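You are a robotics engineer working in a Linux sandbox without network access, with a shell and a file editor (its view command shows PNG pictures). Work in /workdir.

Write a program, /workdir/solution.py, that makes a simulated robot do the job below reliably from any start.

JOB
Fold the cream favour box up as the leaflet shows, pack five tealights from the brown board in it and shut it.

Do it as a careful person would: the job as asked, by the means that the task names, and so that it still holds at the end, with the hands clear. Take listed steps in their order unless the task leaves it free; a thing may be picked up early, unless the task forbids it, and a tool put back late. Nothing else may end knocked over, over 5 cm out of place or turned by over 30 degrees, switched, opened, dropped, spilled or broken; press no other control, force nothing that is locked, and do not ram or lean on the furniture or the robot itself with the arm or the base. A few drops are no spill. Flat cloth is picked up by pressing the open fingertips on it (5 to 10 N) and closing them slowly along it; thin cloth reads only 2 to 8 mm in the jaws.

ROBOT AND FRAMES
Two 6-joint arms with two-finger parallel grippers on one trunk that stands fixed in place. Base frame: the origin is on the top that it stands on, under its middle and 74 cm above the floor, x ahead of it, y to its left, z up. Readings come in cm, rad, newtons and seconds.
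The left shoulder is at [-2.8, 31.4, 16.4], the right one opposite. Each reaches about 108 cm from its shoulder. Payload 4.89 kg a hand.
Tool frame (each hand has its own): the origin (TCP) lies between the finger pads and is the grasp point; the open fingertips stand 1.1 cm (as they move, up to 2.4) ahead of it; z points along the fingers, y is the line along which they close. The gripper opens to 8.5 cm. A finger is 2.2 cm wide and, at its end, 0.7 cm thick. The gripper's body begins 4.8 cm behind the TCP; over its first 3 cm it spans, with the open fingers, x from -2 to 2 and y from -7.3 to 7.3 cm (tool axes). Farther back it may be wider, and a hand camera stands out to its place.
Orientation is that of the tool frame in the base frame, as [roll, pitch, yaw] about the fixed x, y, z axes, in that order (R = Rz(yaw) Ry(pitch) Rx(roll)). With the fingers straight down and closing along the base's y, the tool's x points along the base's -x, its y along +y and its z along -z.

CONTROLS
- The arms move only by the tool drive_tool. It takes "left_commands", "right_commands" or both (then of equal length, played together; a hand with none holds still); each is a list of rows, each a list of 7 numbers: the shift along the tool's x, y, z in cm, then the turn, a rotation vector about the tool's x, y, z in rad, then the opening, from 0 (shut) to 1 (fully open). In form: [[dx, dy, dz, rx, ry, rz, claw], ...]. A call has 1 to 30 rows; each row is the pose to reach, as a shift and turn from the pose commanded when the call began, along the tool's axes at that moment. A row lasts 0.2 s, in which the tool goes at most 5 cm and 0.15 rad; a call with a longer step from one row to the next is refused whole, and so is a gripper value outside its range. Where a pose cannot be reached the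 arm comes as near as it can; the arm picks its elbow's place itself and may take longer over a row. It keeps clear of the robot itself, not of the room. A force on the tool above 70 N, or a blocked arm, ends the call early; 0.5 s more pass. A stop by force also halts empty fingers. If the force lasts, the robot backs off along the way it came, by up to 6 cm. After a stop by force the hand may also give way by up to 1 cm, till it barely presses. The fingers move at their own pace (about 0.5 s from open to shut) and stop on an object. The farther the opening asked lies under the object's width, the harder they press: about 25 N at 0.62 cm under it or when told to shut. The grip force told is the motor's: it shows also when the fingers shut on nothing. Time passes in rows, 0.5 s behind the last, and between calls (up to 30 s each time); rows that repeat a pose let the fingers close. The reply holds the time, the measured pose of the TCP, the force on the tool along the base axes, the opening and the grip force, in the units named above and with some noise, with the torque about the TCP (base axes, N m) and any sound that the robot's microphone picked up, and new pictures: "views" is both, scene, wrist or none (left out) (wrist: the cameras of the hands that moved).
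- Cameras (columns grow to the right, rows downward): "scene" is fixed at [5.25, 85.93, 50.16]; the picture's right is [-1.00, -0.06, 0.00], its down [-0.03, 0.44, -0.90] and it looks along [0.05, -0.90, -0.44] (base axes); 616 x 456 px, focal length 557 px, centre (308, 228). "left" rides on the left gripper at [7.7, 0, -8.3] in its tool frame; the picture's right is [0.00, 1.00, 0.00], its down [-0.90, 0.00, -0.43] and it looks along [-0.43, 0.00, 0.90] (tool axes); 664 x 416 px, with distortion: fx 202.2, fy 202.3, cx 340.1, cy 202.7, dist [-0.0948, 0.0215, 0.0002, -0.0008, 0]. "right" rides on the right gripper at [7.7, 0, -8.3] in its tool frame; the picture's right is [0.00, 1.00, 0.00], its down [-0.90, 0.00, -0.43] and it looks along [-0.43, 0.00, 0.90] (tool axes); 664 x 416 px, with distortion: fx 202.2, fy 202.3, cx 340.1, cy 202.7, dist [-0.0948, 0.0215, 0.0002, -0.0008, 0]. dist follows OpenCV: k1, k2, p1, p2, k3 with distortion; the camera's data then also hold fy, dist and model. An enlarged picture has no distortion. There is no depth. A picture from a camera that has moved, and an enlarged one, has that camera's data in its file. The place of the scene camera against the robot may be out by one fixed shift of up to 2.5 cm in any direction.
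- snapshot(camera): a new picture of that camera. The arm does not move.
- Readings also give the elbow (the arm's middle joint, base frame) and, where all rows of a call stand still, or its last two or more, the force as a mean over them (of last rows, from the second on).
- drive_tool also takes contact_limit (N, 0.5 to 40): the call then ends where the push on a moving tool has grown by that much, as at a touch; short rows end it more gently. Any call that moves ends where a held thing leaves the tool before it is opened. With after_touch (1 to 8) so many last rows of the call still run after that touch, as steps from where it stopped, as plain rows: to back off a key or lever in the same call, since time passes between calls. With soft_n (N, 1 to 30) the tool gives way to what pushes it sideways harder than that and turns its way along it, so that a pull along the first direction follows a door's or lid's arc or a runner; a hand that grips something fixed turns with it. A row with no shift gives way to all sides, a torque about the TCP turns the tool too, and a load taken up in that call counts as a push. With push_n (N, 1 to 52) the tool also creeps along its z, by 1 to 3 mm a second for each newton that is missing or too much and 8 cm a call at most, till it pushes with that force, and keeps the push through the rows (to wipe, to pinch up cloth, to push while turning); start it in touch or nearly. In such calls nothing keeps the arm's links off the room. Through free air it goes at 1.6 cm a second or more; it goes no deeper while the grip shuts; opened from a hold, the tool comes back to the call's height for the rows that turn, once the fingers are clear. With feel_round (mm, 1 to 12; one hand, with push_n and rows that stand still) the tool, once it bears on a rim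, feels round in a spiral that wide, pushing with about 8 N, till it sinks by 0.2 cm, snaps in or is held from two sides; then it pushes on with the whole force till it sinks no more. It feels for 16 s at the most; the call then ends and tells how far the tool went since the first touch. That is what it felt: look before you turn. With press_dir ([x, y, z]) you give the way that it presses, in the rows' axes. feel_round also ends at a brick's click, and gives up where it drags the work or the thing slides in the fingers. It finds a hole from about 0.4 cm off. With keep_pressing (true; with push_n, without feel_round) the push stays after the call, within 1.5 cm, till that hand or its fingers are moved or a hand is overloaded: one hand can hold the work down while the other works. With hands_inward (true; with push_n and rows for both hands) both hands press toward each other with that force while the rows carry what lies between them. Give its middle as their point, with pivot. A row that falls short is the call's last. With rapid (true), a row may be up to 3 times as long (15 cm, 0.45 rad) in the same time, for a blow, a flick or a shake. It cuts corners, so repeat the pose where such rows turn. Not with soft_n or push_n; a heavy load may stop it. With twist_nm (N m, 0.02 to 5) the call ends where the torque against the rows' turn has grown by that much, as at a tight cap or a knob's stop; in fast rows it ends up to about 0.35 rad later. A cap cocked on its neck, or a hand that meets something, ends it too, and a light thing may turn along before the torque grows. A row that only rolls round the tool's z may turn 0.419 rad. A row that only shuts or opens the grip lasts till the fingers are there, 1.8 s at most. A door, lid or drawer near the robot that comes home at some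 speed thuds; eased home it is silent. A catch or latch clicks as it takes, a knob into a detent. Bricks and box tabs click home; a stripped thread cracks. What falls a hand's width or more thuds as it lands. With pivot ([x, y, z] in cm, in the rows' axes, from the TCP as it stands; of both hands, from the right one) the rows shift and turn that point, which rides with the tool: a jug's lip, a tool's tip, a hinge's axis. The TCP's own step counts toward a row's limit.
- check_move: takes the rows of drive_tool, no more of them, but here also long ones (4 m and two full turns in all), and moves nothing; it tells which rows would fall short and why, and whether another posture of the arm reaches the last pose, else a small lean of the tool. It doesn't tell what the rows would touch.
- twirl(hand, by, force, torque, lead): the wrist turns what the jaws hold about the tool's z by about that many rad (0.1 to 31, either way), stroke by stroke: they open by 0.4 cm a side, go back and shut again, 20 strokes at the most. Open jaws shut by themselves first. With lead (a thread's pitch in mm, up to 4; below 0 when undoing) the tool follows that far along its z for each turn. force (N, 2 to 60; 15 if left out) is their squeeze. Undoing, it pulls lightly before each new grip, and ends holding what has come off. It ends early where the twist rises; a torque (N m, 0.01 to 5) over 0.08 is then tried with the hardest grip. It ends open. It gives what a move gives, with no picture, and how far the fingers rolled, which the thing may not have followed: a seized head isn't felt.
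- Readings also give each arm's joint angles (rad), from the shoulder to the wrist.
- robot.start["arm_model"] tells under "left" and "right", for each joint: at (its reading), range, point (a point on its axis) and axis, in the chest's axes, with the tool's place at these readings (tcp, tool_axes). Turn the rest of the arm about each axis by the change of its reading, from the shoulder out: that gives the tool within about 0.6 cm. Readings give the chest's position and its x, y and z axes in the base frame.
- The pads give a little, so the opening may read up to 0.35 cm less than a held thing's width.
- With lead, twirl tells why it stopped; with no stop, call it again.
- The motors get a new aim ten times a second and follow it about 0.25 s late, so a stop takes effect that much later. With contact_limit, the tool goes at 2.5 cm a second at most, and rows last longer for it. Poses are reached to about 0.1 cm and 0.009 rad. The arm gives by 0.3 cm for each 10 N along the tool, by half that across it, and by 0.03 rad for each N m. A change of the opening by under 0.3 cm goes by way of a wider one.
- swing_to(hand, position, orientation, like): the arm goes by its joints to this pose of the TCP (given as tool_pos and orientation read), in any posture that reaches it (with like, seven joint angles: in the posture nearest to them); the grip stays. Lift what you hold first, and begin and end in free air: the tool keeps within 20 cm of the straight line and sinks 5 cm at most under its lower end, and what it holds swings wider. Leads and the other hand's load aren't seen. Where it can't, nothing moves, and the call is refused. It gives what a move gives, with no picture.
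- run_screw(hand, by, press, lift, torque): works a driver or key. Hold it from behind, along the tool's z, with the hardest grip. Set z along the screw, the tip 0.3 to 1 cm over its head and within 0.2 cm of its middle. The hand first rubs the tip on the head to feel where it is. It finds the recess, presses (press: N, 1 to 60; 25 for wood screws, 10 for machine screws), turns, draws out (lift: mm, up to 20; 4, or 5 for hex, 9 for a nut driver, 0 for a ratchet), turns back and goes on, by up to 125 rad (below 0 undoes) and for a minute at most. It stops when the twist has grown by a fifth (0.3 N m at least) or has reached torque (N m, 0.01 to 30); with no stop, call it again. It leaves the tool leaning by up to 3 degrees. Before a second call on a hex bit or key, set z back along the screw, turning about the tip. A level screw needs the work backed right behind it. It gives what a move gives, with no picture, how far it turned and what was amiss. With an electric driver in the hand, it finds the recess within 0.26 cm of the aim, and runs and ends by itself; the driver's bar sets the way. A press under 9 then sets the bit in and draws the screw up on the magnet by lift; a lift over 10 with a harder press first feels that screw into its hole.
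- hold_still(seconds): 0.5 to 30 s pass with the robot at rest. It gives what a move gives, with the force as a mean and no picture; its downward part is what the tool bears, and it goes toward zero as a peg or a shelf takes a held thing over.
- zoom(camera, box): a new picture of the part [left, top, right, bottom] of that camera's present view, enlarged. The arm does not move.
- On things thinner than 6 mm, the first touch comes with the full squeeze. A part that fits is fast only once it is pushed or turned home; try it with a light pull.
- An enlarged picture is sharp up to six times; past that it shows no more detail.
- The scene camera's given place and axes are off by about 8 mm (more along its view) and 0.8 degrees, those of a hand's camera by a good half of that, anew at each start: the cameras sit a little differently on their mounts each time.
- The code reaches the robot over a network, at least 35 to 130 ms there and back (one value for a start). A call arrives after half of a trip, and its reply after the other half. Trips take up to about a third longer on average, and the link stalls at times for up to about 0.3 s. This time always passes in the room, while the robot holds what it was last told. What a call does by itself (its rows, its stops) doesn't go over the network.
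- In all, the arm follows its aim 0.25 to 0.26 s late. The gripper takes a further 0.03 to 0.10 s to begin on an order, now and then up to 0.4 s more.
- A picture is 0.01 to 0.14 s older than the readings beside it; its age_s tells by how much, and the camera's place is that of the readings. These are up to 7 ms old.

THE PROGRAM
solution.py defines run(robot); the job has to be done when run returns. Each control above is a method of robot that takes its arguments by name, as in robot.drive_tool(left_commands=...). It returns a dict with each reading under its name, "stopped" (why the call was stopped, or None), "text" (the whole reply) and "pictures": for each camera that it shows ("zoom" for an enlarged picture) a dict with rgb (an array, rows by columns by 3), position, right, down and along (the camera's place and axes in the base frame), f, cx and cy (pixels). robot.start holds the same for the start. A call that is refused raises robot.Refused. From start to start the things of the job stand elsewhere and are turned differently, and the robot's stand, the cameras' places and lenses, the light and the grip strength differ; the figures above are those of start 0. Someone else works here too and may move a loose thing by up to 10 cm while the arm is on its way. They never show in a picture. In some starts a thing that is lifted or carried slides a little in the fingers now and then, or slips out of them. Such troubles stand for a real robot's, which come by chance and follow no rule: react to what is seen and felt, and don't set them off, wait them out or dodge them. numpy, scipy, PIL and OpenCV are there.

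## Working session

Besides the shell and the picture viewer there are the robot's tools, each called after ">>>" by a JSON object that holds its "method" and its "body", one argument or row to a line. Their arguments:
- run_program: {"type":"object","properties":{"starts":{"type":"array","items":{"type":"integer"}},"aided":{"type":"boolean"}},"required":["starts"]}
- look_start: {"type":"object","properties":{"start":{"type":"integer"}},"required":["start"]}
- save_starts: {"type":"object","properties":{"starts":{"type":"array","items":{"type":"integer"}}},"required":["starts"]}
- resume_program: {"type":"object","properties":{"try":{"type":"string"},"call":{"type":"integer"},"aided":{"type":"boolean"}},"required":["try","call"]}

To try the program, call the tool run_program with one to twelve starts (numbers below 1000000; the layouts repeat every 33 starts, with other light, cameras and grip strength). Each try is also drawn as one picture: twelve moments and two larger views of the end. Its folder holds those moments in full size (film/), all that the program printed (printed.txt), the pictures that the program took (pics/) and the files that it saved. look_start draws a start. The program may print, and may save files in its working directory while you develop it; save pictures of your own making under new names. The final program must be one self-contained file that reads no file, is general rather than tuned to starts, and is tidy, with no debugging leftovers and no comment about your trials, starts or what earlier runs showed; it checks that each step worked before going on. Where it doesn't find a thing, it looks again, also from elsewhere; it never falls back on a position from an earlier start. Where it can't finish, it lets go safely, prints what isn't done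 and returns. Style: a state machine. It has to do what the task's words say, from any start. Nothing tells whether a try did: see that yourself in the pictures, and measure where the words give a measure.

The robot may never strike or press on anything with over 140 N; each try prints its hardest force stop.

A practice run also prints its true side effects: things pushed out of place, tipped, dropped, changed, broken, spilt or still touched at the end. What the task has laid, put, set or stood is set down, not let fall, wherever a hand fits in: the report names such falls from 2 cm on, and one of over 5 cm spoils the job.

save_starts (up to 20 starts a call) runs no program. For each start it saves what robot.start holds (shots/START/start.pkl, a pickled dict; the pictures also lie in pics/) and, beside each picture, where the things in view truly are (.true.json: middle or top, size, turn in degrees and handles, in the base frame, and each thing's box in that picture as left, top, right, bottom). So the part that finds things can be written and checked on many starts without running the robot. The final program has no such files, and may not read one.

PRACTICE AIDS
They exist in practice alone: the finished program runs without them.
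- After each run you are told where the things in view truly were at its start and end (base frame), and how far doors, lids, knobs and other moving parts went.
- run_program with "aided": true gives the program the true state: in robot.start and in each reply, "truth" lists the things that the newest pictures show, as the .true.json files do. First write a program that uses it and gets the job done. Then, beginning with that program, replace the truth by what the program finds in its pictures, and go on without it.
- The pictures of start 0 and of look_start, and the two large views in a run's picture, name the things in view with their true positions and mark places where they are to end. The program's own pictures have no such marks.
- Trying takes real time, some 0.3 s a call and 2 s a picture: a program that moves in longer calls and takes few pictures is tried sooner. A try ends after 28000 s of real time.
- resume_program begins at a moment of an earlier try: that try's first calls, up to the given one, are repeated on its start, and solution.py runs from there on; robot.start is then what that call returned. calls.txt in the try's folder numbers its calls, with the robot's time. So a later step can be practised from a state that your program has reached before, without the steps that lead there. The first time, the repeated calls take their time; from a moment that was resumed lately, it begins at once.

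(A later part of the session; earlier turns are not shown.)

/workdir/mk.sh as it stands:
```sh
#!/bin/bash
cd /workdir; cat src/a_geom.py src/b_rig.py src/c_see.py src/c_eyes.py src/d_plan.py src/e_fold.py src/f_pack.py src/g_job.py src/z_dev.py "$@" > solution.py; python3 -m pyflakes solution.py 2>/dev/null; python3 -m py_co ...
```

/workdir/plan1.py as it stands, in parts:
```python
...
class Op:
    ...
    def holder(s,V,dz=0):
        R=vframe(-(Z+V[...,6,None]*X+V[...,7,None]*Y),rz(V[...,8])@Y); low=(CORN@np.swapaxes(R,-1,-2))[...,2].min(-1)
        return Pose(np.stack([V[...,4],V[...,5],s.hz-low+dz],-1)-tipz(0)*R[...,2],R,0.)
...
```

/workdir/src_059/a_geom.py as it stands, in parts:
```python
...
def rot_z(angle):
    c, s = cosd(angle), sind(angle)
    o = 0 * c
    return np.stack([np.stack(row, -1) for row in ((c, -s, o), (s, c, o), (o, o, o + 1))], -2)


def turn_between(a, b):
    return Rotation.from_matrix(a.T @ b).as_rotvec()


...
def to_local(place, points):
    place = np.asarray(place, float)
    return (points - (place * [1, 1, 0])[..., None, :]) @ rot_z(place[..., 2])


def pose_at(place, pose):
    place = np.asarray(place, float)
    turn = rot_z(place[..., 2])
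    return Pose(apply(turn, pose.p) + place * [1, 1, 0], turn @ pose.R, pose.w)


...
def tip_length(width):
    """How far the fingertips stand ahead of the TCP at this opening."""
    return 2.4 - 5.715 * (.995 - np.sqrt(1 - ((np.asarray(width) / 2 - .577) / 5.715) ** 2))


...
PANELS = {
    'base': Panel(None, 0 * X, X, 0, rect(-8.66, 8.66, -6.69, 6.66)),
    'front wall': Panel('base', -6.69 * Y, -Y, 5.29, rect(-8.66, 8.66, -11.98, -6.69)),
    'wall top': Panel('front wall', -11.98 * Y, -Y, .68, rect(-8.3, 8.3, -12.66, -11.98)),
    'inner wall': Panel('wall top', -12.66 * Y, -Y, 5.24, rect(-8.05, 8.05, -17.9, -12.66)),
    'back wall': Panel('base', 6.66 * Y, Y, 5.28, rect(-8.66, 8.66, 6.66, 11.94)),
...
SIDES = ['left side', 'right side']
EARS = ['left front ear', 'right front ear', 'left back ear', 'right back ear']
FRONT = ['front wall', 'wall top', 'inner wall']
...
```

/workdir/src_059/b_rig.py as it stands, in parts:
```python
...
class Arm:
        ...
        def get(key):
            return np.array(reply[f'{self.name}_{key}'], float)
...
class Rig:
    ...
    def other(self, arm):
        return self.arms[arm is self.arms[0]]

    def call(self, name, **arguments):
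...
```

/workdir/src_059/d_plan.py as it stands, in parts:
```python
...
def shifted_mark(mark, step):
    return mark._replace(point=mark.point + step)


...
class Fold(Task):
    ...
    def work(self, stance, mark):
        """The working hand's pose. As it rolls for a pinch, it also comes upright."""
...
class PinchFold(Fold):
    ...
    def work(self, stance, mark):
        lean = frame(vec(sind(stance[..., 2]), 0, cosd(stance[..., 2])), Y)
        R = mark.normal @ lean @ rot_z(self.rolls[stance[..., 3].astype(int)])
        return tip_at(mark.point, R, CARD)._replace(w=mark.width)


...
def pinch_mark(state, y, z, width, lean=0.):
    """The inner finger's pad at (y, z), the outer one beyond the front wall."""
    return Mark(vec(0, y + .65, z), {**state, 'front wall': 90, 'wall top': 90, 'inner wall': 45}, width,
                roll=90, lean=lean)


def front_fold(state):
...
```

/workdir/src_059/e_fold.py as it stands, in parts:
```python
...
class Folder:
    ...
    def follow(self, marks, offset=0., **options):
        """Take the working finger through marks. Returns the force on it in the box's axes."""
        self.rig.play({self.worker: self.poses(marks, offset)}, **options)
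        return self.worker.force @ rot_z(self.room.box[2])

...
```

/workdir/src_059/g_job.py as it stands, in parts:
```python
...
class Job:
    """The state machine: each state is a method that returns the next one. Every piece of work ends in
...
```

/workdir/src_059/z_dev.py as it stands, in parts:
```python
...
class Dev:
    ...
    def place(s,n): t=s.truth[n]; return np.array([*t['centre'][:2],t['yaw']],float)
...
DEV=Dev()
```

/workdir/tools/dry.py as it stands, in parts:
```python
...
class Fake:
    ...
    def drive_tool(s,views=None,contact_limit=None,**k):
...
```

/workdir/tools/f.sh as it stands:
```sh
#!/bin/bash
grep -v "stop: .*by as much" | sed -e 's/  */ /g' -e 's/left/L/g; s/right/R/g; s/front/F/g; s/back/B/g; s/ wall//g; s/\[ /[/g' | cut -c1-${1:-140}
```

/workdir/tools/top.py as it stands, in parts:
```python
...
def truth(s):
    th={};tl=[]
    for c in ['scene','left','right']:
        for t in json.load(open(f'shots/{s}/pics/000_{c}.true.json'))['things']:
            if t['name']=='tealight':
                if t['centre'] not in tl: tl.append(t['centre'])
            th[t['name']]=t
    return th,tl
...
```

>>> {"method": "run_program", "body": {
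  "starts": [2009,2011,2006,2007],
  "aided": true
}}

```text
start 2009: the program ran to its end; ended at 1071 s after 505 calls; force stops 0; side effects: none; picture: runs/060_start2009/film.png
truly, at the start (base frame, cm): cream favour box middle [16.7, -26.5, 0.2], turned 169.0 degrees; tealight middle [15.4, 20.0, 1.9], turned 54.0 degrees; cream favour box inside top [16.7, -26.6, 0.3], turned 169.0 degrees; tealight middle [15.8, 29.0, 1.9], turned 71.0 degrees; tealight middle [7.6, 24.9, 1.9], turned 88.0 degrees; cream favour box inner wall middle [19.6, -11.5, 0.2], turned to 0.0 degrees (shut 90.0, open 0.0); cream favour box left front ear middle [29.6, -19.5, 0.2], turned to -0.0 degrees (shut 90.0, open 0.0); cream favour box wall top middle [19.0, -14.4, 0.2], turned to -0.0 degrees (shut 90.0, open 0.0); large taped parcel middle [30.0, 83.0, 9.0], turned 178.0 degrees; cream favour box front wall middle [18.5, -17.3, 0.2], turned to -0.0 degrees (shut 90.0, open 0.0)
truly, at the end (base frame, cm): cream favour box middle [21.8, 6.1, 0.2], turned -139.0 degrees; tealight middle [27.3, 7.5, 1.3], turned 36.0 degrees; tealight middle [23.0, 3.2, 1.3], turned 80.0 degrees; tealight middle [18.6, 2.8, 1.3], turned -73.0 degrees; cream favour box wall top middle [17.6, 10.9, 5.5], turned to 84.8 degrees (shut 90.0, open 0.0); cream favour box front wall middle [17.4, 11.2, 2.8], turned to 89.5 degrees (shut 90.0, open 0.0); cream favour box inner wall middle [17.9, 10.6, 2.9], turned to 94.4 degrees (shut 90.0, open 0.0); cream favour box lid flap middle [18.2, 10.3, 3.1], turned to 86.9 degrees (shut 90.0, open 0.0); cream favour box lid middle [22.3, 5.6, 5.4], turned to 92.9 degrees (shut 90.0, open 0.0); brown board middle [7.6, 24.9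, 0.5], turned 88.0 degrees; cream favour box right lid wing middle [16.1, 0.6, 3.4], turned to 97.6 degrees (shut 90.0, open 0.0); cream favour box right side middle [15.3, 0.4, 2.8], turned to 89.9 degrees (shut 90.0, open 0.0); cream favour box left lid wing middle [28.1, 11.1, 3.4], turned to 95.6 degrees (shut 90.0, open 0.0); cream favour box left side middle [28.3, 11.8, 2.8], turned to 90.2 degrees (shut 90.0, open 0.0); cream favour box right back ear middle [21.7, -2.4, 2.8], turned to 89.5 degrees (shut 90.0, open 0.0); cream favour box back wall middle [26.3, 1.0, 2.8], turned to 87.7 degrees (shut 90.0, open 0.0)
truly, parts that move: cream favour box inner wall turns from 90 (shut) to 0 (open) degrees: 0 at the start, 0 to 108.7 on the way, 94.4 at the end; cream favour box left front ear turns from 90 (shut) to 0 (open) degrees: -0 at the start, -65.1 to 148.8 on the way, 89.6 at the end; cream favour box wall top turns from 90 (shut) to 0 (open) degrees: -0 at the start, -0 to 98.3 on the way, 84.8 at the end; cream favour box front wall turns from 90 (shut) to 0 (open) degrees: -0 at the start, -0.1 to 90.5 on the way, 89.5 at the end; cream favour box back wall turns from 90 (shut) to 0 (open) degrees: -0 at the start, -0.7 to 90.5 on the way, 87.7 at the end; cream favour box left side turns from 90 (shut) to 0 (open) degrees: -0 at the start, -0 to 156.8 on the way, 90.2 at the end; cream favour box left back ear turns from 90 (shut) to 0 (open) degrees: 0 at the start, -65.1 to 149.6 on the way, 87.8 at the end; cream favour box lid turns from 90 (shut) to 0 (open) degrees: -0 at the start, -0.2 to 93.2 on the way, 92.9 at the end
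The box is folded, packed and shut.

start 2011: the program ran to its end; ended at 998 s after 481 calls; force stops 0; side effects: none; picture: runs/060_start2011/film.png
truly, at the start (base frame, cm): cream favour box middle [11.7, 22.5, 0.2], turned 171.0 degrees; tealight middle [3.3, -13.8, 1.9], turned -123.0 degrees; cream favour box inside top [11.7, 22.4, 0.3], turned 171.0 degrees; tealight middle [3.4, -22.8, 1.9], turned -106.0 degrees; tealight middle [11.3, -18.2, 1.9], turned -89.0 degrees; tealight middle [19.3, -13.7, 1.9], turned -72.0 degrees; tealight middle [19.4, -22.7, 1.9], turned -55.0 degrees; box leaflet middle [40.0, -3.4, 13.3], turned -98.0 degrees; cream favour box left lid wing middle [18.9, 2.8, 0.2], turned to 0.0 degrees (shut 90.0, open 0.0); cream favour box left back ear middle [21.4, 11.7, 0.2], turned to 0.0 degrees (shut 90.0, open 0.0)
truly, at the end (base frame, cm): cream favour box middle [18.2, 0.5, 0.2], turned -5.0 degrees; cream favour box wall top middle [17.6, -5.8, 5.5], turned to 81.6 degrees (shut 90.0, open 0.0); cream favour box front wall middle [17.6, -6.1, 2.8], turned to 89.5 degrees (shut 90.0, open 0.0); cream favour box inner wall middle [17.6, -5.4, 2.9], turned to 97.5 degrees (shut 90.0, open 0.0); cream favour box lid flap middle [17.7, -5.0, 3.1], turned to 87.0 degrees (shut 90.0, open 0.0); brown board middle [11.3, -18.2, 0.5], turned -89.0 degrees; cream favour box lid middle [18.2, 1.2, 5.4], turned to 92.8 degrees (shut 90.0, open 0.0); cream favour box right lid wing middle [26.1, 0.2, 3.4], turned to 96.6 degrees (shut 90.0, open 0.0); cream favour box right side middle [26.8, -0.2, 2.8], turned to 90.0 degrees (shut 90.0, open 0.0); cream favour box left lid wing middle [10.2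, 1.7, 3.4], turned to 96.0 degrees (shut 90.0, open 0.0); cream favour box left side middle [9.5, 1.3, 2.8], turned to 90.2 degrees (shut 90.0, open 0.0); cream favour box back wall middle [18.8, 7.3, 2.8], turned to 87.7 degrees (shut 90.0, open 0.0); box leaflet middle [40.0, -3.4, 13.3], turned -98.0 degrees
truly, parts that move: cream favour box left lid wing turns from 90 (shut) to 0 (open) degrees: 0 at the start, 0 to 161 on the way, 96 at the end; cream favour box left back ear turns from 90 (shut) to 0 (open) degrees: 0 at the start, -58.2 to 148.8 on the way, 87.9 at the end; cream favour box left side turns from 90 (shut) to 0 (open) degrees: -0 at the start, -0 to 154.7 on the way, 90.2 at the end; cream favour box back wall turns from 90 (shut) to 0 (open) degrees: -0 at the start, -0.3 to 90.5 on the way, 87.7 at the end; cream favour box lid turns from 90 (shut) to 0 (open) degrees: -0 at the start, -0.2 to 93 on the way, 92.8 at the end; cream favour box right back ear turns from 90 (shut) to 0 (open) degrees: 0 at the start, -61.7 to 149.6 on the way, 90 at the end; cream favour box right side turns from 90 (shut) to 0 (open) degrees: -0 at the start, -0 to 155.7 on the way, 90 at the end; cream favour box front wall turns from 90 (shut) to 0 (open) degrees: -0 at the start, -0.1 to 90.5 on the way, 89.5 at the end
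The box is folded, packed and shut.

start 2006: the program ran to its end; ended at 1046 s after 499 calls; force stops 0; side effects: none; picture: runs/060_start2006/film.png
truly, at the start (base frame, cm): cream favour box middle [14.2, 23.2, 0.2], turned -170.0 degrees; tealight middle [19.4, -20.4, 1.9], turned 53.0 degrees; cream favour box inside top [14.3, 23.1, 0.3], turned -170.0 degrees; tealight middle [3.9, -10.6, 1.9], turned 121.0 degrees; tealight middle [3.4, -19.5, 1.9], turned 104.0 degrees; tealight middle [11.7, -15.5, 1.9], turned 87.0 degrees; tealight middle [19.9, -11.4, 1.9], turned 70.0 degrees; box leaflet middle [45.1, 9.7, 13.3], turned -85.0 degrees; cream favour box left lid wing middle [27.4, 6.8, 0.2], turned to 0.0 degrees (shut 90.0, open 0.0)
truly, at the end (base frame, cm): cream favour box middle [22.8, 1.2, 0.2], turned 0.0 degrees; cream favour box inside top [22.8, 1.4, 0.3], turned 0.0 degrees; cream favour box wall top middle [22.9, -5.1, 5.4], turned to 93.8 degrees (shut 90.0, open 0.0); cream favour box front wall middle [22.9, -5.4, 2.8], turned to 89.5 degrees (shut 90.0, open 0.0); cream favour box inner wall middle [22.9, -4.7, 2.8], turned to 85.5 degrees (shut 90.0, open 0.0); cream favour box lid flap middle [22.9, -4.3, 2.9], turned to 86.0 degrees (shut 90.0, open 0.0); cream favour box lid middle [22.8, 1.9, 5.3], turned to 93.8 degrees (shut 90.0, open 0.0); cream favour box right lid wing middle [30.8, 1.7, 3.3], turned to 96.1 degrees (shut 90.0, open 0.0); cream favour box right side middle [31.5, 1.3, 2.8], turned to 89.8 degrees (shut 90.0, open 0.0); brown board middle [11.7, -15.5, 0.5], turned 87.0 degrees; cream favour box left side middle [14.2, 1.2, 2.8], turned to 89.8 degrees (shut 90.0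, open 0.0); cream favour box back wall middle [22.8, 8.0, 2.8], turned to 87.7 degrees (shut 90.0, open 0.0); box leaflet middle [45.1, 9.7, 13.3], turned -85.0 degrees
truly, parts that move: cream favour box left lid wing turns from 90 (shut) to 0 (open) degrees: 0 at the start, -0.1 to 163.2 on the way, 96.4 at the end; cream favour box left back ear turns from 90 (shut) to 0 (open) degrees: 0 at the start, -60.7 to 150 on the way, 87.7 at the end; cream favour box left side turns from 90 (shut) to 0 (open) degrees: -0 at the start, -0 to 155.5 on the way, 89.8 at the end; cream favour box back wall turns from 90 (shut) to 0 (open) degrees: -0 at the start, -0.5 to 90.5 on the way, 87.7 at the end; cream favour box lid turns from 90 (shut) to 0 (open) degrees: -0 at the start, -0.7 to 93.8 on the way, 93.8 at the end; cream favour box right back ear turns from 90 (shut) to 0 (open) degrees: 0 at the start, -50.9 to 148.8 on the way, 90 at the end; cream favour box right side turns from 90 (shut) to 0 (open) degrees: -0 at the start, -0 to 152.5 on the way, 89.8 at the end; cream favour box front wall turns from 90 (shut) to 0 (open) degrees: -0 at the start, -0.1 to 90.5 on the way, 89.5 at the end
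fold_lid_flap: the edge is not where it was seen
The box is folded, packed and shut.

start 2007: the program ran to its end; ended at 1206 s after 537 calls; force stops 0; side effects: none; picture: runs/060_start2007/film.png
truly, at the start (base frame, cm): cream favour box middle [8.3, 22.3, 0.2], turned 160.0 degrees; tealight middle [27.9, -23.8, 1.9], turned -62.0 degrees; tealight middle [13.0, -13.1, 1.9], turned -130.0 degrees; box leaflet middle [42.4, 20.6, 13.3], turned -96.0 degrees
truly, at the end (base frame, cm): cream favour box middle [20.1, 5.5, 0.2], turned 171.0 degrees; tealight middle [24.5, 1.7, 1.3], turned -26.0 degrees; tealight middle [18.6, 2.7, 1.3], turned -102.0 degrees; tealight middle [15.4, 6.0, 1.3], turned 33.0 degrees; cream favour box wall top middle [21.1, 11.8, 5.4], turned to 94.0 degrees (shut 90.0, open 0.0); cream favour box front wall middle [21.2, 12.1, 2.8], turned to 89.5 degrees (shut 90.0, open 0.0); cream favour box inner wall middle [21.1, 11.4, 2.8], turned to 85.2 degrees (shut 90.0, open 0.0); cream favour box lid flap middle [21.0, 11.0, 3.1], turned to 86.7 degrees (shut 90.0, open 0.0); cream favour box lid middle [20.0, 4.8, 5.4], turned to 93.0 degrees (shut 90.0, open 0.0); cream favour box left lid wing middle [28.0, 3.9, 3.4], turned to 94.5 degrees (shut 90.0, open 0.0); cream favour box left side middle [28.7, 4.2, 2.8], turned to 90.0 degrees (shut 90.0, open 0.0); box leaflet middle [42.4, 20.6, 13.3], turned -96.0 degrees; cream favour box right lid wing middle [12.1, 6.4, 3.4], turned to 95.3 degrees (shut 90.0, open 0.0); cream favour box right side middle [11.6, 6.9, 2.8], turned to 90.2 degrees (shut 90.0, open 0.0); cream favour box left back ear middle [24.8, -1.6, 2.8], turned to 89.5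 degrees (shut 90.0, open 0.0); cream favour box right back ear middle [13.5, 0.2, 2.8], turned to 89.5 degrees (shut 90.0, open 0.0)
truly, parts that move: cream favour box back wall turns from 90 (shut) to 0 (open) degrees: -0 at the start, -0.7 to 90.5 on the way, 87.7 at the end; cream favour box left back ear turns from 90 (shut) to 0 (open) degrees: 0 at the start, -54.1 to 148.5 on the way, 89.5 at the end; cream favour box left side turns from 90 (shut) to 0 (open) degrees: -0 at the start, -0 to 153.4 on the way, 90 at the end; cream favour box lid turns from 90 (shut) to 0 (open) degrees: -0 at the start, -2.1 to 93.8 on the way, 93 at the end; cream favour box right back ear turns from 90 (shut) to 0 (open) degrees: 0 at the start, -68 to 149 on the way, 89.5 at the end; cream favour box right side turns from 90 (shut) to 0 (open) degrees: -0 at the start, -0 to 157.7 on the way, 90.2 at the end; cream favour box front wall turns from 90 (shut) to 0 (open) degrees: -0 at the start, -0.2 to 91.1 on the way, 89.5 at the end; cream favour box left lid wing turns from 90 (shut) to 0 (open) degrees: 0 at the start, 0 to 159.5 on the way, 94.5 at the end
The box is folded, packed and shut.
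```

```bash
cd /workdir && sed -n '231,280p' runs/059_start2009/calls.txt | awk '{printf "%s:%s%s ", $1,$2,($4=="drive_tool"?"":"("$4")")}'; echo; ls runs/059_start2011/pics | grep png | tr '\n' ' ' | tail -c 620; echo;  grep -A22 "== fold_front" runs/060_start2009/log.txt | tools/f.sh 150; grep -A22 "== fold_front" runs/060_start2011/log.txt | tools/f.sh 150; python3 -c "
from PIL import Image
ims=[Image.open(f'runs/059_start2009/pics/{n}.png') for n in ('231_right','240_left','241_right','288_left')]
m=Image.new('RGB',(1328,832))
for i,im in enumerate(ims): m.paste(im,((i%2)*664,(i//2)*416))
m.save('tmp/m1.png')"
```

```text
231:522.6 232:523.6 233:524.4 234:526.6 235:532.4 236:533.3 237:535.9 238:536.0(snapshot) 239:536.0(snapshot) 240:540.8 241:544.4 242:544.4(snapshot) 243:544.5(snapshot) 244:565.8 245:568.4 246:568.5(snapshot) 247:572.2 248:576.0 249:576.0(snapshot) 250:577.1 251:579.4 252:580.5 253:581.5 254:584.6 255:584.7(snapshot) 256:584.8(snapshot) 257:589.0 258:590.4 259:591.9 260:593.7 261:596.6 262:599.4 263:601.6 264:603.3 265:604.3 266:605.6 267:611.8 268:612.8 269:614.1 270:620.3 271:621.3 272:622.6 273:628.8 274:635.8 275:637.5 276:639.7 277:644.1 278:645.0 279:647.8 280:647.9(snapshot) 
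204_left.png 212_left.png 215_right.png 222_left.png 223_right.png 237_left.png 240_right.png 247_left.png 248_right.png 283_left.png 284_right.png 287_left.png 288_right.png 291_left.png 294_right.png 300_left.png 301_right.png 326_left.png 327_right.png 330_left.png 331_right.png 334_left.png 337_right.png 343_left.png 344_right.png 370_left.png 371_right.png 374_left.png 375_right.png 377_left.png 381_right.png 387_left.png 388_right.png 412_left.png 413_right.png 416_left.png 417_right.png 420_left.png 423_right.png 429_left.png 430_right.png 454_left.png 455_right.png 458_left.png 459_right.png 462_left.png 
== fold_F [196] t=455.1 cpu=17 real=635
 plan inner 2.3 -1 [-1.85 -3.41 9.8 3.96 1.01 4.33 -0.36 0.44 -37.76]
 confirm v26 d=[0. -0.06 -0.06] q=0.69 e=[0.17 -0.06 0.49]
 touch -0.07110179533530414 [1. -0.2 1.3]
 confirm v27 d=[-0.05 -0.16 0.09] q=0.70 e=[0.11 -0.12 0.58]
 [208] preload f [17.7 -2.1 3.2] w 0.0 z 0.13 hf 35.5 
 [209] stroke 1 f [6.7 -1.5 3.5] w 0.0 z 4.45 hf 35.4 
 [211] preload f [6.3 -3.4 1.6] w 0.0 z 0.28 hf 36.2 
 [212] stroke 2 f [7. -0.5 3.3] w 0.0 z 3.49 hf 36.3 
 [213] up f [2.3 -0.4 1.3] w 0.0 z 8.01 hf 35.0 inner=15.1 top=45.2 F=90.5 L F ear=90.0 R F ear=90.1 
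 [217] crease f [5. 1.9 8.2] w 0.0 z 6.2 hf 35.9 top=61.0 inner=10.8 
 [219] relax f [2.1 0.2 3.1] w 0.0 z 6.42 hf 36.0 
 [220] flat f [0.3 4.5 18.4] w 0.0 z 5.57 hf 35.5 top=96.4 inner=8.8 R side=90.0 
 [222] relax f [0.7 -1. 0.1] w 0.0 z 6.43 hf 35.8 
 [223] flat f [-0.8 2.4 16.9] w 0.0 z 5.54 hf 34.8 F=87.3 
 [225] trap f [0.6 1.5 2.2] w 2.8 z 5.65 hf 34.3 top=76.4 F=78.0 
 [227] catch f [2. -1.2 1.2] w 4.19 z 4.76 hf 35.2 top=93.2 inner=11.8 F=90.5 
 [230] low f [3.9 0.1 2.8] w 2.76 z 1.66 hf 36.0 
 [232] shut f [-3.8 0. -4.7] w 1.63 z 1.86 hf 34.7 inner=94.2 top=75.9 
 [234] low f [3.7 0.7 3.4] w 2.58 z 1.63 hf 34.4 
 [236] shut f [0.8 -2.4 -5.4] w 0.91 z 1.74 hf 34.1 inner=108.7 top=71.5 
 [238] down f [9.5 -2.8 10.8] w 0.98 z 1.65 hf 36.0 
== fold_F [192] t=438.0 cpu=18 real=645
 plan inner 1.0 1 [1.62 -2.6 21.63 3.3 -4.59 3.43 -0.14 -0.18 -116.66]
 at [20.03 9.62 -3.85] inner -5.0 0
 at [23.03 21.62 -33.85] inner 2.1 1
 shift L 12 [12.53 21.62 32.15] -> [23.03 21.62 -33.85]
 confirm v26 d=[0.1 0.12 0.09] q=0.70 e=[-0.07 -0.06 0.24]
[202] t=465.2 cpu=20 real=678 v27 L [23.04 21.56 -34.49] e=[-0.06 -0.04 -0.49] q=0.54 
 plan inner 2.2 1 [1.95 -6.87 23.22 1.66 -1.35 4.28 0.5 0.44 38.41]
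 confirm v28 d=[-0.04 -0.02 -0.03] q=0.56 e=[-0.11 -0.06 -0.51]
 touch -0.014077635301485758 [0.6 -0.4 2.1]
 confirm v29 d=[0.05 0.01 0.12] q=0.59 e=[-0.05 -0.05 -0.39]
 [213] preload f [11.1 2.6 6.5] w 0.0 z 0.29 hf 38.1 
 [214] stroke 1 f [7.4 0.9 3.8] w 0.0 z 4.49 hf 39.2 
 [216] preload f [8.8 -0.9 1.8] w 0.0 z 0.32 hf 37.8 
 [217] stroke 2 f [6.5 1.5 2.3] w 0.0 z 3.62 hf 37.9 
 [218] up f [1.5 -0.8 2.2] w 0.0 z 8.25 hf 37.5 inner=23.0 top=36.6 F=90.5 R F ear=90.2 
 [222] crease f [4.4 0.6 10.5] w 0.0 z 6.31 hf 37.7 top=65.0 inner=15.8 L F ear=90.2 
 [224] relax f [1.1 -0.1 5.7] w 0.0 z 6.63 hf 36.4 
 [225] flat f [-0.7 -1.2 22. ] w 0.0 z 5.82 hf 37.8 top=96.4 inner=13.3 L side=90.0 
 [227] relax f [0.9 -0.2 0.5] w 0.0 z 6.5 hf 37.7 
 [228] flat f [-1.9 -0.9 18.2] w 0.0 z 5.78 hf 37.9 F=87.6 
 [230] trap f [1.1 0.5 2.3] w 2.78 z 5.84 hf 36.3 top=77.0 F=76.7 
```

View /workdir/tmp/m1.png

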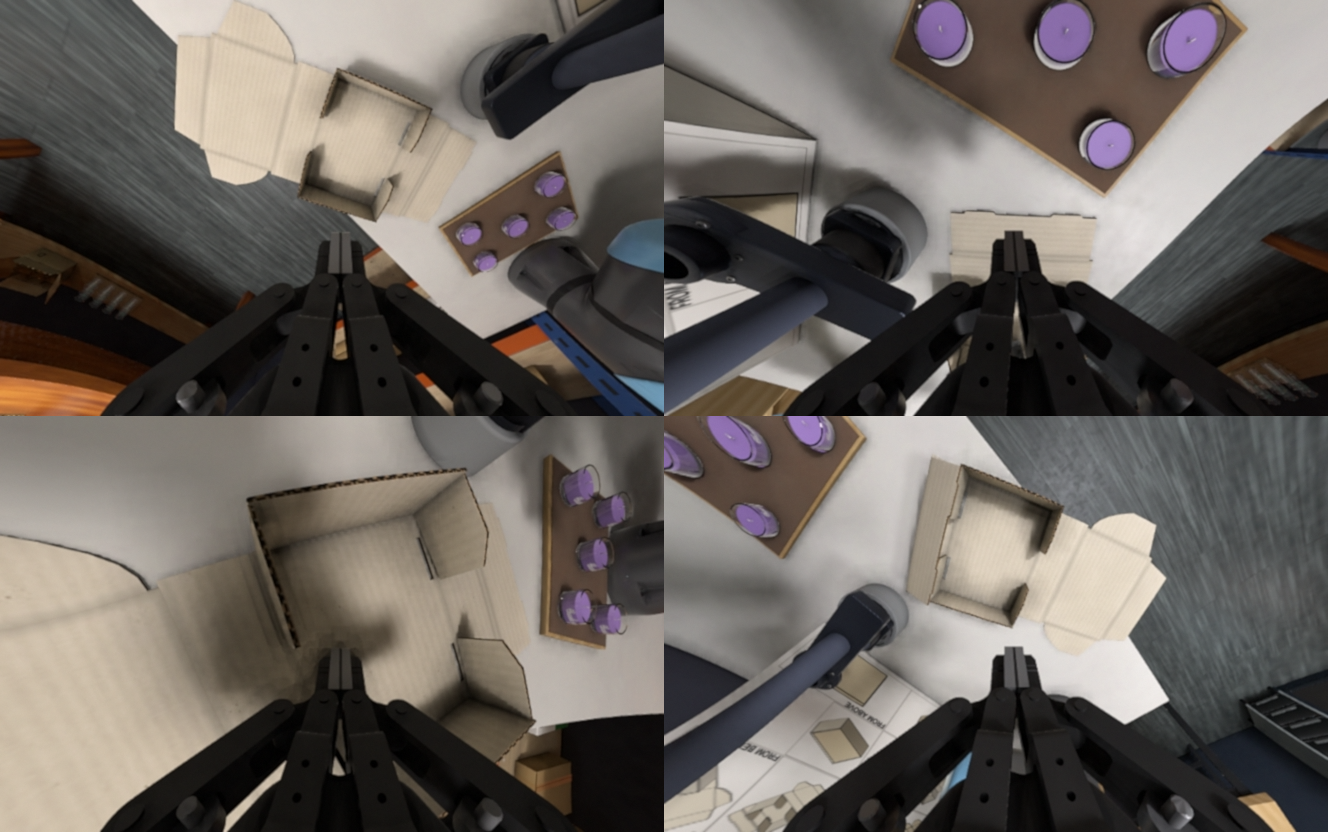

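```bash
cd /workdir && f(){ sed -n "$2" $1/calls.txt | awk '{printf "%s:%s%s ", $1,$2,($4=="drive_tool"?"":"("substr($4,1,4)")")}'; echo; echo; }; f runs/059_start2009 '192,238p'; f runs/060_start2009 '204,240p'; f runs/059_start2011 '195,245p'; grep -A32 "== fold_front" runs/060_start2011/log.txt | tools/f.sh 150 | tail -10; for d in runs/05[03]_* runs/060_*; do grep -B3 -A22 "plan inner wall" $d/log.txt | grep -E "plan inner|\] shut " | tail -4 | sed -e 's/  */ /g' | awk '/plan/{p=$0; s=""} /shut/{for(i=1;i<=NF;i++) if($i=="w") s=s" "$(i+1)} END{print substr(p,17,38), "|", s}'; done
```

```text
192:434.3 193:437.2 194:437.3(snap) 195:440.5 196:440.6(snap) 197:441.6 198:443.7 199:444.8 200:445.8 201:449.2 202:449.2(snap) 203:449.3(snap) 204:450.9 205:452.3 206:455.3 207:456.4 208:457.8 209:459.8 210:466.1 211:467.9 212:471.3 213:474.5 214:475.8 215:477.4 216:479.1 217:482.1 218:484.9 219:487.6 220:488.9 221:489.9 222:491.2 223:497.4 224:498.4 225:499.7 226:505.9 227:506.9 228:508.2 229:514.4 230:521.4 231:522.6 232:523.6 233:524.4 234:526.6 235:532.4 236:533.3 237:535.9 238:536.0(snap) 

204:471.9 205:471.9(snap) 206:472.0(snap) 207:473.7 208:475.1 209:478.0 210:479.2 211:480.6 212:482.5 213:488.9 214:488.9(snap) 215:490.7 216:494.1 217:497.3 218:497.3(snap) 219:498.7 220:500.3 221:500.3(snap) 222:502.1 223:505.1 224:505.1(snap) 225:508.0 226:508.0(snap) 227:510.2 228:510.2(snap) 229:511.4 230:512.9 231:514.3 232:515.6 233:515.7(snap) 234:516.7 235:518.0 236:519.4 237:519.5(snap) 238:521.5 239:522.6 240:522.7(snap) 

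195:446.7 196:448.5 197:449.4 198:451.0 199:454.4 200:456.1 201:456.1(snap) 202:459.0 203:463.4 204:463.5(snap) 205:464.5 206:466.7 207:467.9 208:469.0 209:473.6 210:473.6(snap) 211:473.7(snap) 212:475.3 213:476.6 214:479.6 215:480.8 216:482.1 217:484.1 218:490.4 219:492.2 220:495.6 221:498.7 222:500.1 223:501.6 224:503.4 225:506.3 226:509.1 227:511.2 228:512.5 229:513.8 230:514.7 231:516.1 232:517.4 233:518.4 234:519.7 235:521.6 236:523.1 237:524.5 238:525.8 239:527.4 240:529.1 241:531.3 242:534.9 243:537.6 244:537.7(snap) 245:537.7(snap) 

 [232] catch f [-0.4 -1.9 2.8] w 4.26 z 4.88 hf 37.6 top=90.9 inner=17.4 F=88.7 
 [235] low f [-2.2 -0.4 2.3] w 2.71 z 1.86 hf 37.0 
 [237] shut f [-0.8 -0.4 -0.3] w 0.99 z 2.03 hf 37.6 inner=109.2 top=70.9 
 note: heard: click, click
 [239] down f [2.9 -0.1 8.7] w 0.99 z 1.78 hf 37.4 heard: click, click
 [240] loose f [-0.2 0.6 -0.1] w 2.69 z 1.6 hf 37.5 inner=98.0 top=81.1 
== inspect [244] t=526.4 cpu=20 real=759
[247] t=534.3 cpu=21 real=766 v38 R [23.02 21.52 -34.79] e=[-0.18 -0.08 0.21] q=0.55 F=90/90 top=90/81!! inner=90/98
 still leaflet 0.04 1.0
 still board 0.75 0.8
 2.1 1 [-0.21 -1. 19.21 4. -0.36 5. 0. |  1.5 0.97
 2.4 -1 [ 0.17 -1.44 -25. 3.27 0.41 2. |  0.95
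 2.2 1 [ 0.95 -4.81 19.18 4. -1.17 4.6 |  0.96
 2.2 1 [ -0.38 -4.08 -20.19 3.11 1.31  |  1.48 0.91
 | 
 2.1 1 [ 1.43 -3.28 -20.21 3.19 0.53 3 |  0.96
 2.3 1 [ 1.52 -8. -20.38 4. 0.16 2.92  |  0.94
 2.2 1 [ 1.48 -3.92 13.44 1.84 -1.2 3. |  0.98
 2.1 1 [ -0.79 -1.72 18.13 1.88 1.3 3. |  0.92
 1.5 1 [ -1.01 -4.69 -25. 1.16 4.81 2. | 
 2.4 -1 [ 0.3 -1.06 -11.3 3.38 0.63 4. |  1.43 0.96
 1.5 1 [ -2. -1.94 16.22 1.63 0.5 4.48 |  0.91
 2.3 1 [ 0.2 -7.45 -21.21 4. -0.68 4.3 |  0.9
 1.4 1 [ -2. -2.07 -6.61 1.68 1.85 4.3 |  0.93
 1.3 1 [ -1.99 -8. -20.36 2.93 2.54 3. |  0.93
 2.3 1 [ 0.05 -5.39 -11.45 3.58 -1.24  |  0.98
 2.3 -1 [ 1.62 -2.55 -20.1 4. 0.32 3.6 |  2.2 1.73 0.94
 1.2 1 [ -0.52 -2.73 -19.35 2.39 0.15  |  0.93
 2.2 1 [ -2. -4.11 23.53 1.51 -0.61 4. |  0.91
 2.2 -1 [ -1.7 -1.9 -25. 0.26 -0.44 4. |  0.93
 2.2 -1 [ -0.69 -4. -25. 0.91 -0.04 4. |  1.96 0.96
 2.3 1 [ -1.2 -1. -25. 2.58 -1.74 2.13 |  0.91
 2.2 1 [ -1.48 -6.63 -24.04 3.8 3.75 1 |  0.98
 2.3 1 [ -1.68 -7.59 7.57 1.92 -0.93 4 |  0.92
 1.7 -1 [ -2. -1.43 -25. 0.13 1.09 5.  |  2.06 1.43
 2.2 1 [ 1.36 -2.54 14.72 1.92 -0.72 3 |  0.93
 2.3 -1 [ -1.85 -3.41 9.8 3.96 1.01 4. |  1.63 0.91
 2.2 1 [ 1.95 -6.87 23.22 1.66 -1.35 4 |  0.99
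```

```bash
cd /workdir && cat > tmp/peek.py <<'E'
import numpy as np
from PIL import Image
from scipy.spatial.transform import Rotation
np.set_printoptions(precision=2,suppress=True)
def run(robot):
    r=robot.start; T={}
    for c in ('scene','right','left'):
        s=robot.snapshot(camera=c); Image.fromarray(s['pictures'][c]['rgb']).save(f'a_{c}.png'); T.update({t['name'].replace('cream favour ',''):t for t in s['truth']})
    print({k[4:]:t['now'] for k,t in T.items() if 'now' in t})
    b=T['box']; B=Rotation.from_euler('z',b['yaw'],degrees=True).as_matrix(); print(b['centre'],b['yaw'])
    for h in ('left','right'):
        R=Rotation.from_euler('xyz',r[h+'_orientation']).as_matrix()
        print(h,'p',(np.array(r[h+'_tool_pos'])-np.array(b['centre'])*[1,1,0])@B,'z',R[:,2]@B,'y',R[:,1]@B,'f',np.array(r[h+'_ft_force'])@B,r[h+'_gripper_width'],r[h+'_finger_force'])
E
cp tmp/peek.py solution.py; grep -l "2.06" runs/053_*/log.txt | head -3; grep -B12 -A14 "shut f .* w 2.06" runs/05[03]_*/log.txt -h | tools/f.sh 130
```

```text
runs/053_start339/log.txt
runs/053_start358/log.txt
runs/053_start373/log.txt
```

>>> {"method": "resume_program", "body": {
  "try": "059_start2009",
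  "call": 223,
  "aided": true
}}

```text
start 2009: the program ran to its end; ended at 498 s after 3 calls; force stops 0; side effects: favour is still touched; favour inner is still touched; favour roll is still touched; picture: runs/061_start2009/film.png
truly, at the start (base frame, cm): cream favour box middle [16.7, -26.5, 0.2], turned 169.0 degrees; tealight middle [15.4, 20.0, 1.9], turned 54.0 degrees; cream favour box inside top [16.7, -26.6, 0.3], turned 169.0 degrees; tealight middle [15.8, 29.0, 1.9], turned 71.0 degrees; tealight middle [7.6, 24.9, 1.9], turned 88.0 degrees; cream favour box inner wall middle [19.6, -11.5, 0.2], turned to 0.0 degrees (shut 90.0, open 0.0); cream favour box left front ear middle [29.6, -19.5, 0.2], turned to -0.0 degrees (shut 90.0, open 0.0); cream favour box wall top middle [19.0, -14.4, 0.2], turned to -0.0 degrees (shut 90.0, open 0.0); large taped parcel middle [30.0, 83.0, 9.0], turned 178.0 degrees; cream favour box front wall middle [18.5, -17.3, 0.2], turned to -0.0 degrees (shut 90.0, open 0.0)
truly, at the end (base frame, cm): cream favour box middle [21.5, -5.9, 0.1], turned -152.0 degrees; tealight middle [15.4, 20.0, 1.9], turned 54.0 degrees; cream favour box inside top [21.6, -6.0, 0.3], turned -152.0 degrees; tealight middle [-0.2, 29.7, 1.9], turned 122.0 degrees; tealight middle [-0.6, 20.7, 1.9], turned 105.0 degrees; tealight middle [15.8, 29.0, 1.9], turned 71.0 degrees; tealight middle [7.6, 24.9, 1.9], turned 88.0 degrees; cream favour box wall top middle [18.5, -0.2, 5.4], turned to 96.2 degrees (shut 90.0, open 0.0); cream favour box inner wall middle [19.1, -1.3, 2.9], turned to 63.9 degrees (shut 90.0, open 0.0); cream favour box front wall middle [18.4, 0.1, 2.8], turned to 88.9 degrees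 (shut 90.0, open 0.0); cream favour box back wall middle [26.0, -14.1, 0.1], turned to 0.2 degrees (shut 90.0, open 0.0); cream favour box left back ear middle [29.7, -8.9, 2.8], turned to 85.8 degrees (shut 90.0, open 0.0); cream favour box right back ear middle [19.6, -14.2, 2.8], turned to 87.9 degrees (shut 90.0, open 0.0); cream favour box left front ear middle [23.6, 2.4, 2.8], turned to 89.5 degrees (shut 90.0, open 0.0); cream favour box right side middle [13.9, -10.0, 2.8], turned to 90.0 degrees (shut 90.0, open 0.0); cream favour box left side middle [29.2, -1.7, 2.8], turned to 90.0 degrees (shut 90.0, open 0.0)
truly, parts that move: cream favour box inner wall turns from 90 (shut) to 0 (open) degrees: 0 at the start, 0 to 63.9 on the way, 63.9 at the end; cream favour box left front ear turns from 90 (shut) to 0 (open) degrees: -0 at the start, -65.4 to 149.3 on the way, 89.5 at the end; cream favour box wall top turns from 90 (shut) to 0 (open) degrees: -0 at the start, -0 to 96.6 on the way, 96.2 at the end; cream favour box front wall turns from 90 (shut) to 0 (open) degrees: -0 at the start, -0.1 to 91.2 on the way, 88.9 at the end; cream favour box back wall turns from 90 (shut) to 0 (open) degrees: -0 at the start, -1.1 to 1 on the way, 0.2 at the end; cream favour box left side turns from 90 (shut) to 0 (open) degrees: -0 at the start, -0 to 156.9 on the way, 90 at the end; cream favour box left back ear turns from 90 (shut) to 0 (open) degrees: 0 at the start, -65.4 to 149.7 on the way, 85.8 at the end; cream favour box lid turns from 90 (shut) to 0 (open) degrees: -0 at the start, -1.1 to -0 on the way, -0.1 at the end
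{'wall top': 96.2, 'inner wall': 63.9, 'front wall': 88.9, 'back wall': 0.2, 'left back ear': 85.8, 'right back ear': 87.9, 'left front ear': 89.5, 'right side': 90.0, 'left side': 90.0}
[21.5, -5.9, 0.1] -152.0
left p [ 1.28 -5.7   4.4 ] z [ 0.06 -0.   -1.  ] y [-0.  1. -0.] f [0.57 8.31 4.8 ] 3.62 2.3
right p [-0.46  5.04  2.73] z [ 0.31 -0.45 -0.84] y [-0.35 -0.87  0.34] f [ 2.41  1.55 36.8 ] 0.02 17.0
```

```bash
cd /workdir && cat > solution.py <<'E'
def run(robot):
    H=[0,0,0,0,0,0,0]
    for w in (0,0,2.66,2.16,0,3.2,0,4.2,2.66,0,0):
        r=robot.drive_tool(right_commands=[H],left_commands=[[0,0,0,0,0,0,w/8.5]],views='none')
        print(w,r['time'],r['left_gripper_width'],r['left_finger_force'],r['left_ft_force'],r['stopped'],[l for l in r['text'].split('\n') if not l.startswith(('head','time','left','right','chest','stops'))])
E
python3 -c "
from PIL import Image
ims=[Image.open(f'runs/061_start2009/a_{n}.png') for n in ('right','left')]
m=Image.new('RGB',(1328,416))
for i,im in enumerate(ims): m.paste(im,((i%2)*664,(i//2)*416))
m.save('tmp/m1.png')"
```

```text
(no output)
```

View /workdir/tmp/m1.png

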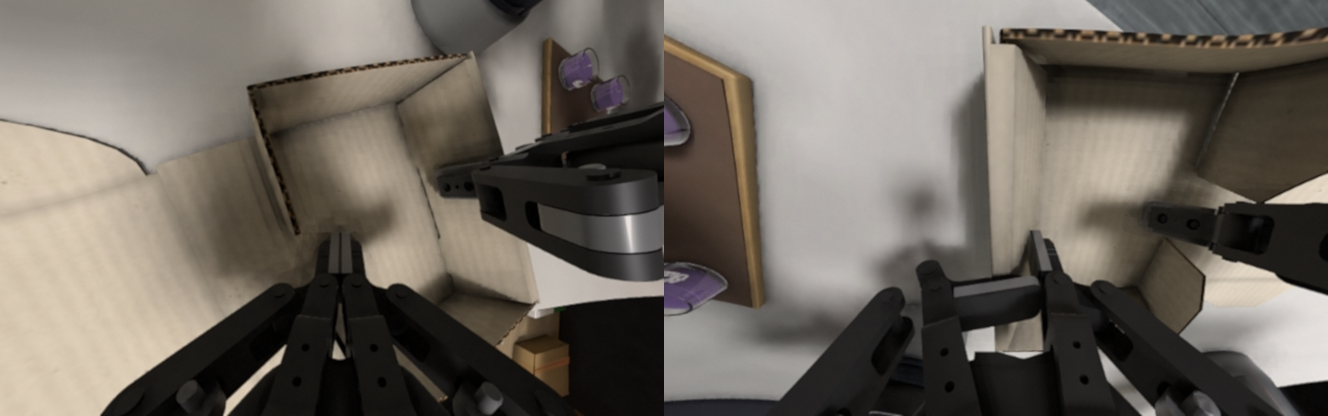

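>>> {"method": "resume_program", "body": {
  "try": "059_start2009",
  "call": 223,
  "aided": true
}}

```text
start 2009: the program ran to its end; ended at 542 s after 11 calls; force stops 0; side effects: favour is still touched; favour inner is still touched; favour roll is still touched; picture: runs/062_start2009/film.png
truly, at the start (base frame, cm): cream favour box middle [16.7, -26.5, 0.2], turned 169.0 degrees; tealight middle [15.4, 20.0, 1.9], turned 54.0 degrees; cream favour box inside top [16.7, -26.6, 0.3], turned 169.0 degrees; tealight middle [15.8, 29.0, 1.9], turned 71.0 degrees; tealight middle [7.6, 24.9, 1.9], turned 88.0 degrees; cream favour box inner wall middle [19.6, -11.5, 0.2], turned to 0.0 degrees (shut 90.0, open 0.0); cream favour box left front ear middle [29.6, -19.5, 0.2], turned to -0.0 degrees (shut 90.0, open 0.0); cream favour box wall top middle [19.0, -14.4, 0.2], turned to -0.0 degrees (shut 90.0, open 0.0); large taped parcel middle [30.0, 83.0, 9.0], turned 178.0 degrees; cream favour box front wall middle [18.5, -17.3, 0.2], turned to -0.0 degrees (shut 90.0, open 0.0)
truly, at the end (base frame, cm): cream favour box middle [21.5, -5.8, 0.1], turned -152.0 degrees; tealight middle [15.4, 20.0, 1.9], turned 54.0 degrees; cream favour box inside top [21.6, -6.0, 0.3], turned -152.0 degrees; tealight middle [-0.2, 29.7, 1.9], turned 122.0 degrees; tealight middle [-0.6, 20.7, 1.9], turned 105.0 degrees; tealight middle [15.8, 29.0, 1.9], turned 71.0 degrees; tealight middle [7.6, 24.9, 1.9], turned 88.0 degrees; cream favour box wall top middle [18.5, -0.1, 5.4], turned to 96.2 degrees (shut 90.0, open 0.0); cream favour box inner wall middle [19.3, -1.7, 3.2], turned to 50.8 degrees (shut 90.0, open 0.0); cream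 favour box front wall middle [18.3, 0.1, 2.8], turned to 88.5 degrees (shut 90.0, open 0.0); cream favour box back wall middle [26.0, -14.0, 0.1], turned to 0.2 degrees (shut 90.0, open 0.0); cream favour box left back ear middle [29.7, -8.8, 2.8], turned to 85.8 degrees (shut 90.0, open 0.0); cream favour box right back ear middle [19.6, -14.2, 2.8], turned to 87.9 degrees (shut 90.0, open 0.0); cream favour box left front ear middle [23.6, 2.5, 2.8], turned to 89.5 degrees (shut 90.0, open 0.0); cream favour box right side middle [13.9, -9.9, 2.8], turned to 90.0 degrees (shut 90.0, open 0.0); cream favour box left side middle [29.2, -1.7, 2.8], turned to 90.0 degrees (shut 90.0, open 0.0)
truly, parts that move: cream favour box inner wall turns from 90 (shut) to 0 (open) degrees: 0 at the start, 0 to 63.9 on the way, 50.8 at the end; cream favour box left front ear turns from 90 (shut) to 0 (open) degrees: -0 at the start, -0 to 89.5 on the way, 89.5 at the end; cream favour box wall top turns from 90 (shut) to 0 (open) degrees: -0 at the start, -0 to 96.2 on the way, 96.2 at the end; cream favour box front wall turns from 90 (shut) to 0 (open) degrees: -0 at the start, -0 to 88.9 on the way, 88.5 at the end; cream favour box back wall turns from 90 (shut) to 0 (open) degrees: 0.2 at the start, 0.2 to 0.2 on the way, 0.2 at the end; cream favour box left back ear turns from 90 (shut) to 0 (open) degrees: 85.8 at the start, 85.8 to 85.8 on the way, 85.8 at the end; cream favour box right back ear turns from 90 (shut) to 0 (open) degrees: 87.9 at the start, 87.9 to 87.9 on the way, 87.9 at the end; cream favour box right side turns from 90 (shut) to 0 (open) degrees: 90 at the start, 90 to 90 on the way, 90 at the end
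0 498.2 3.62 2.0 [3.6, -6.7, 5.2] None []
0 498.9 3.62 1.3 [3.2, -6.8, 4.1] None []
2.66 505.3 3.62 2.8 [1.5, -1.2, 5.6] None []
2.16 510.9 3.6 2.7 [1.3, -1.4, 5.8] None []
0 516.4 3.6 2.5 [1.5, -2.2, 5.5] None []
3.2 518.2 3.6 0.8 [1.0, -5.1, 5.1] None []
0 523.8 3.41 8.5 [0.8, -1.1, 5.4] None []
4.2 530.2 4.61 0.1 [2.1, -2.2, 5.3] None []
2.66 535.8 3.18 5.8 [1.6, -2.4, 4.2] None []
0 541.3 3.18 5.6 [2.8, -1.9, 4.8] None []
0 542.1 3.18 6.1 [1.4, -1.8, 4.5] None []
```

```bash
cd /workdir && cat > tmp/xf.py <<'E'

from PIL import Image
def setup(robot):
    job=Job(robot); rig,room,f=job.rig,job.room,job.folder
    for c in ('scene','left','right'): rig.call('snapshot',camera=c)
    room.box=DEV.place('box'); room.state={k:t['now'] for k,t in DEV.truth.items() if 'now' in t and k in PANELS}
    for k in SIDES+EARS: room.state.setdefault(k,89)
    f.holder=max(rig.arms,key=lambda a:a.force[2]); f.holder.holding=True; f.holder.aim=f.holder.aim._replace(w=0.); f.worker=w=rig.other(f.holder)
    f.fold=front_fold({**room.state,'front wall':0,'wall top':0,'inner wall':0})
    return job,rig,room,f
N=[0]
def peek(f,tag,pic=True):
    rig=f.rig; w=f.worker; T={}; ims=[]
    for a in (f.worker,f.holder):
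        r=rig.robot.snapshot(camera=a.name); ims.append(r['pictures'][a.name]['rgb']); T.update({t['name'].replace('cream favour ',''):t for t in r['truth']})
    if pic: N[0]+=1; Image.fromarray(np.hstack(ims)).save(f'p{N[0]:02d}_{tag}.png')
    b=T.get('box'); B=rot_z(f.room.box[2]); tip=w.pose.p+tip_length(w.pose.w)*w.pose.R[:,2]
    print(tag,[T.get('box '+k,{}).get('now') for k in FRONT],'box',to_local(f.room.box,np.array([b['centre']]))[0,:2].round(1) if b else '','tip',to_local(f.room.box,tip[None])[0,1:],'f',(w.force@B).round(0)[1:],'w',w.pose.w,round(w.aim.w,2))
def infer(f,mark):
    w=f.worker; best=None
    for k in (.5,1.5,2.5,3.5):
        def miss(x):
            p=pose_at(f.room.box,f.fold.work(np.array([x[0],-4,x[1],k,0,0,0,0,0]),shifted_mark(mark,x[2]*Y+x[3]*Z)))
            return np.r_[p.p-w.pose.p,20*turn_between(p.R,w.pose.R)]
        s=optimize.least_squares(miss,np.zeros(4))
        if best is None or s.cost<best[0]: best=s.cost,s.x,k
    c,x,k=best; f.stance=np.array([x[0],-4,x[1],k,0,0,0,0,0]); print('stance',f.stance[:4],'offset y,z',x[2:],'cost',round(c,2)); return x[2:]
E
cat > tmp/x1.py <<'E'
def run(robot):
    job,rig,room,f=setup(robot); state=room.state
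    dy,dz=infer(f,pinch_mark(state,-5.8,6.2,2.8,30)); f.worker.aim=f.worker.aim._replace(w=2.8); peek(f,'trap')
    for mark in ((-5.1, 6.2, 2.8, 30), (-4.45, 6.2, 2.8, 30), (-3.9, 5.9, 3.2, 25), (-3.4, 5.6, 3.6, 20),(-2.76, 5.1, 4.1, 10), (-2.6, 4.4, 4.22, 0),(-2.85,3.4,4.01),(-3.25,2.5,3.61),(-3.7,1.8,3.16)):
        f.follow([pinch_mark(state,*mark)],dy*Y+dz*Z); peek(f,'c')
E
./mk.sh tmp/xf.py tmp/x1.py
```

```text
(no output)
```

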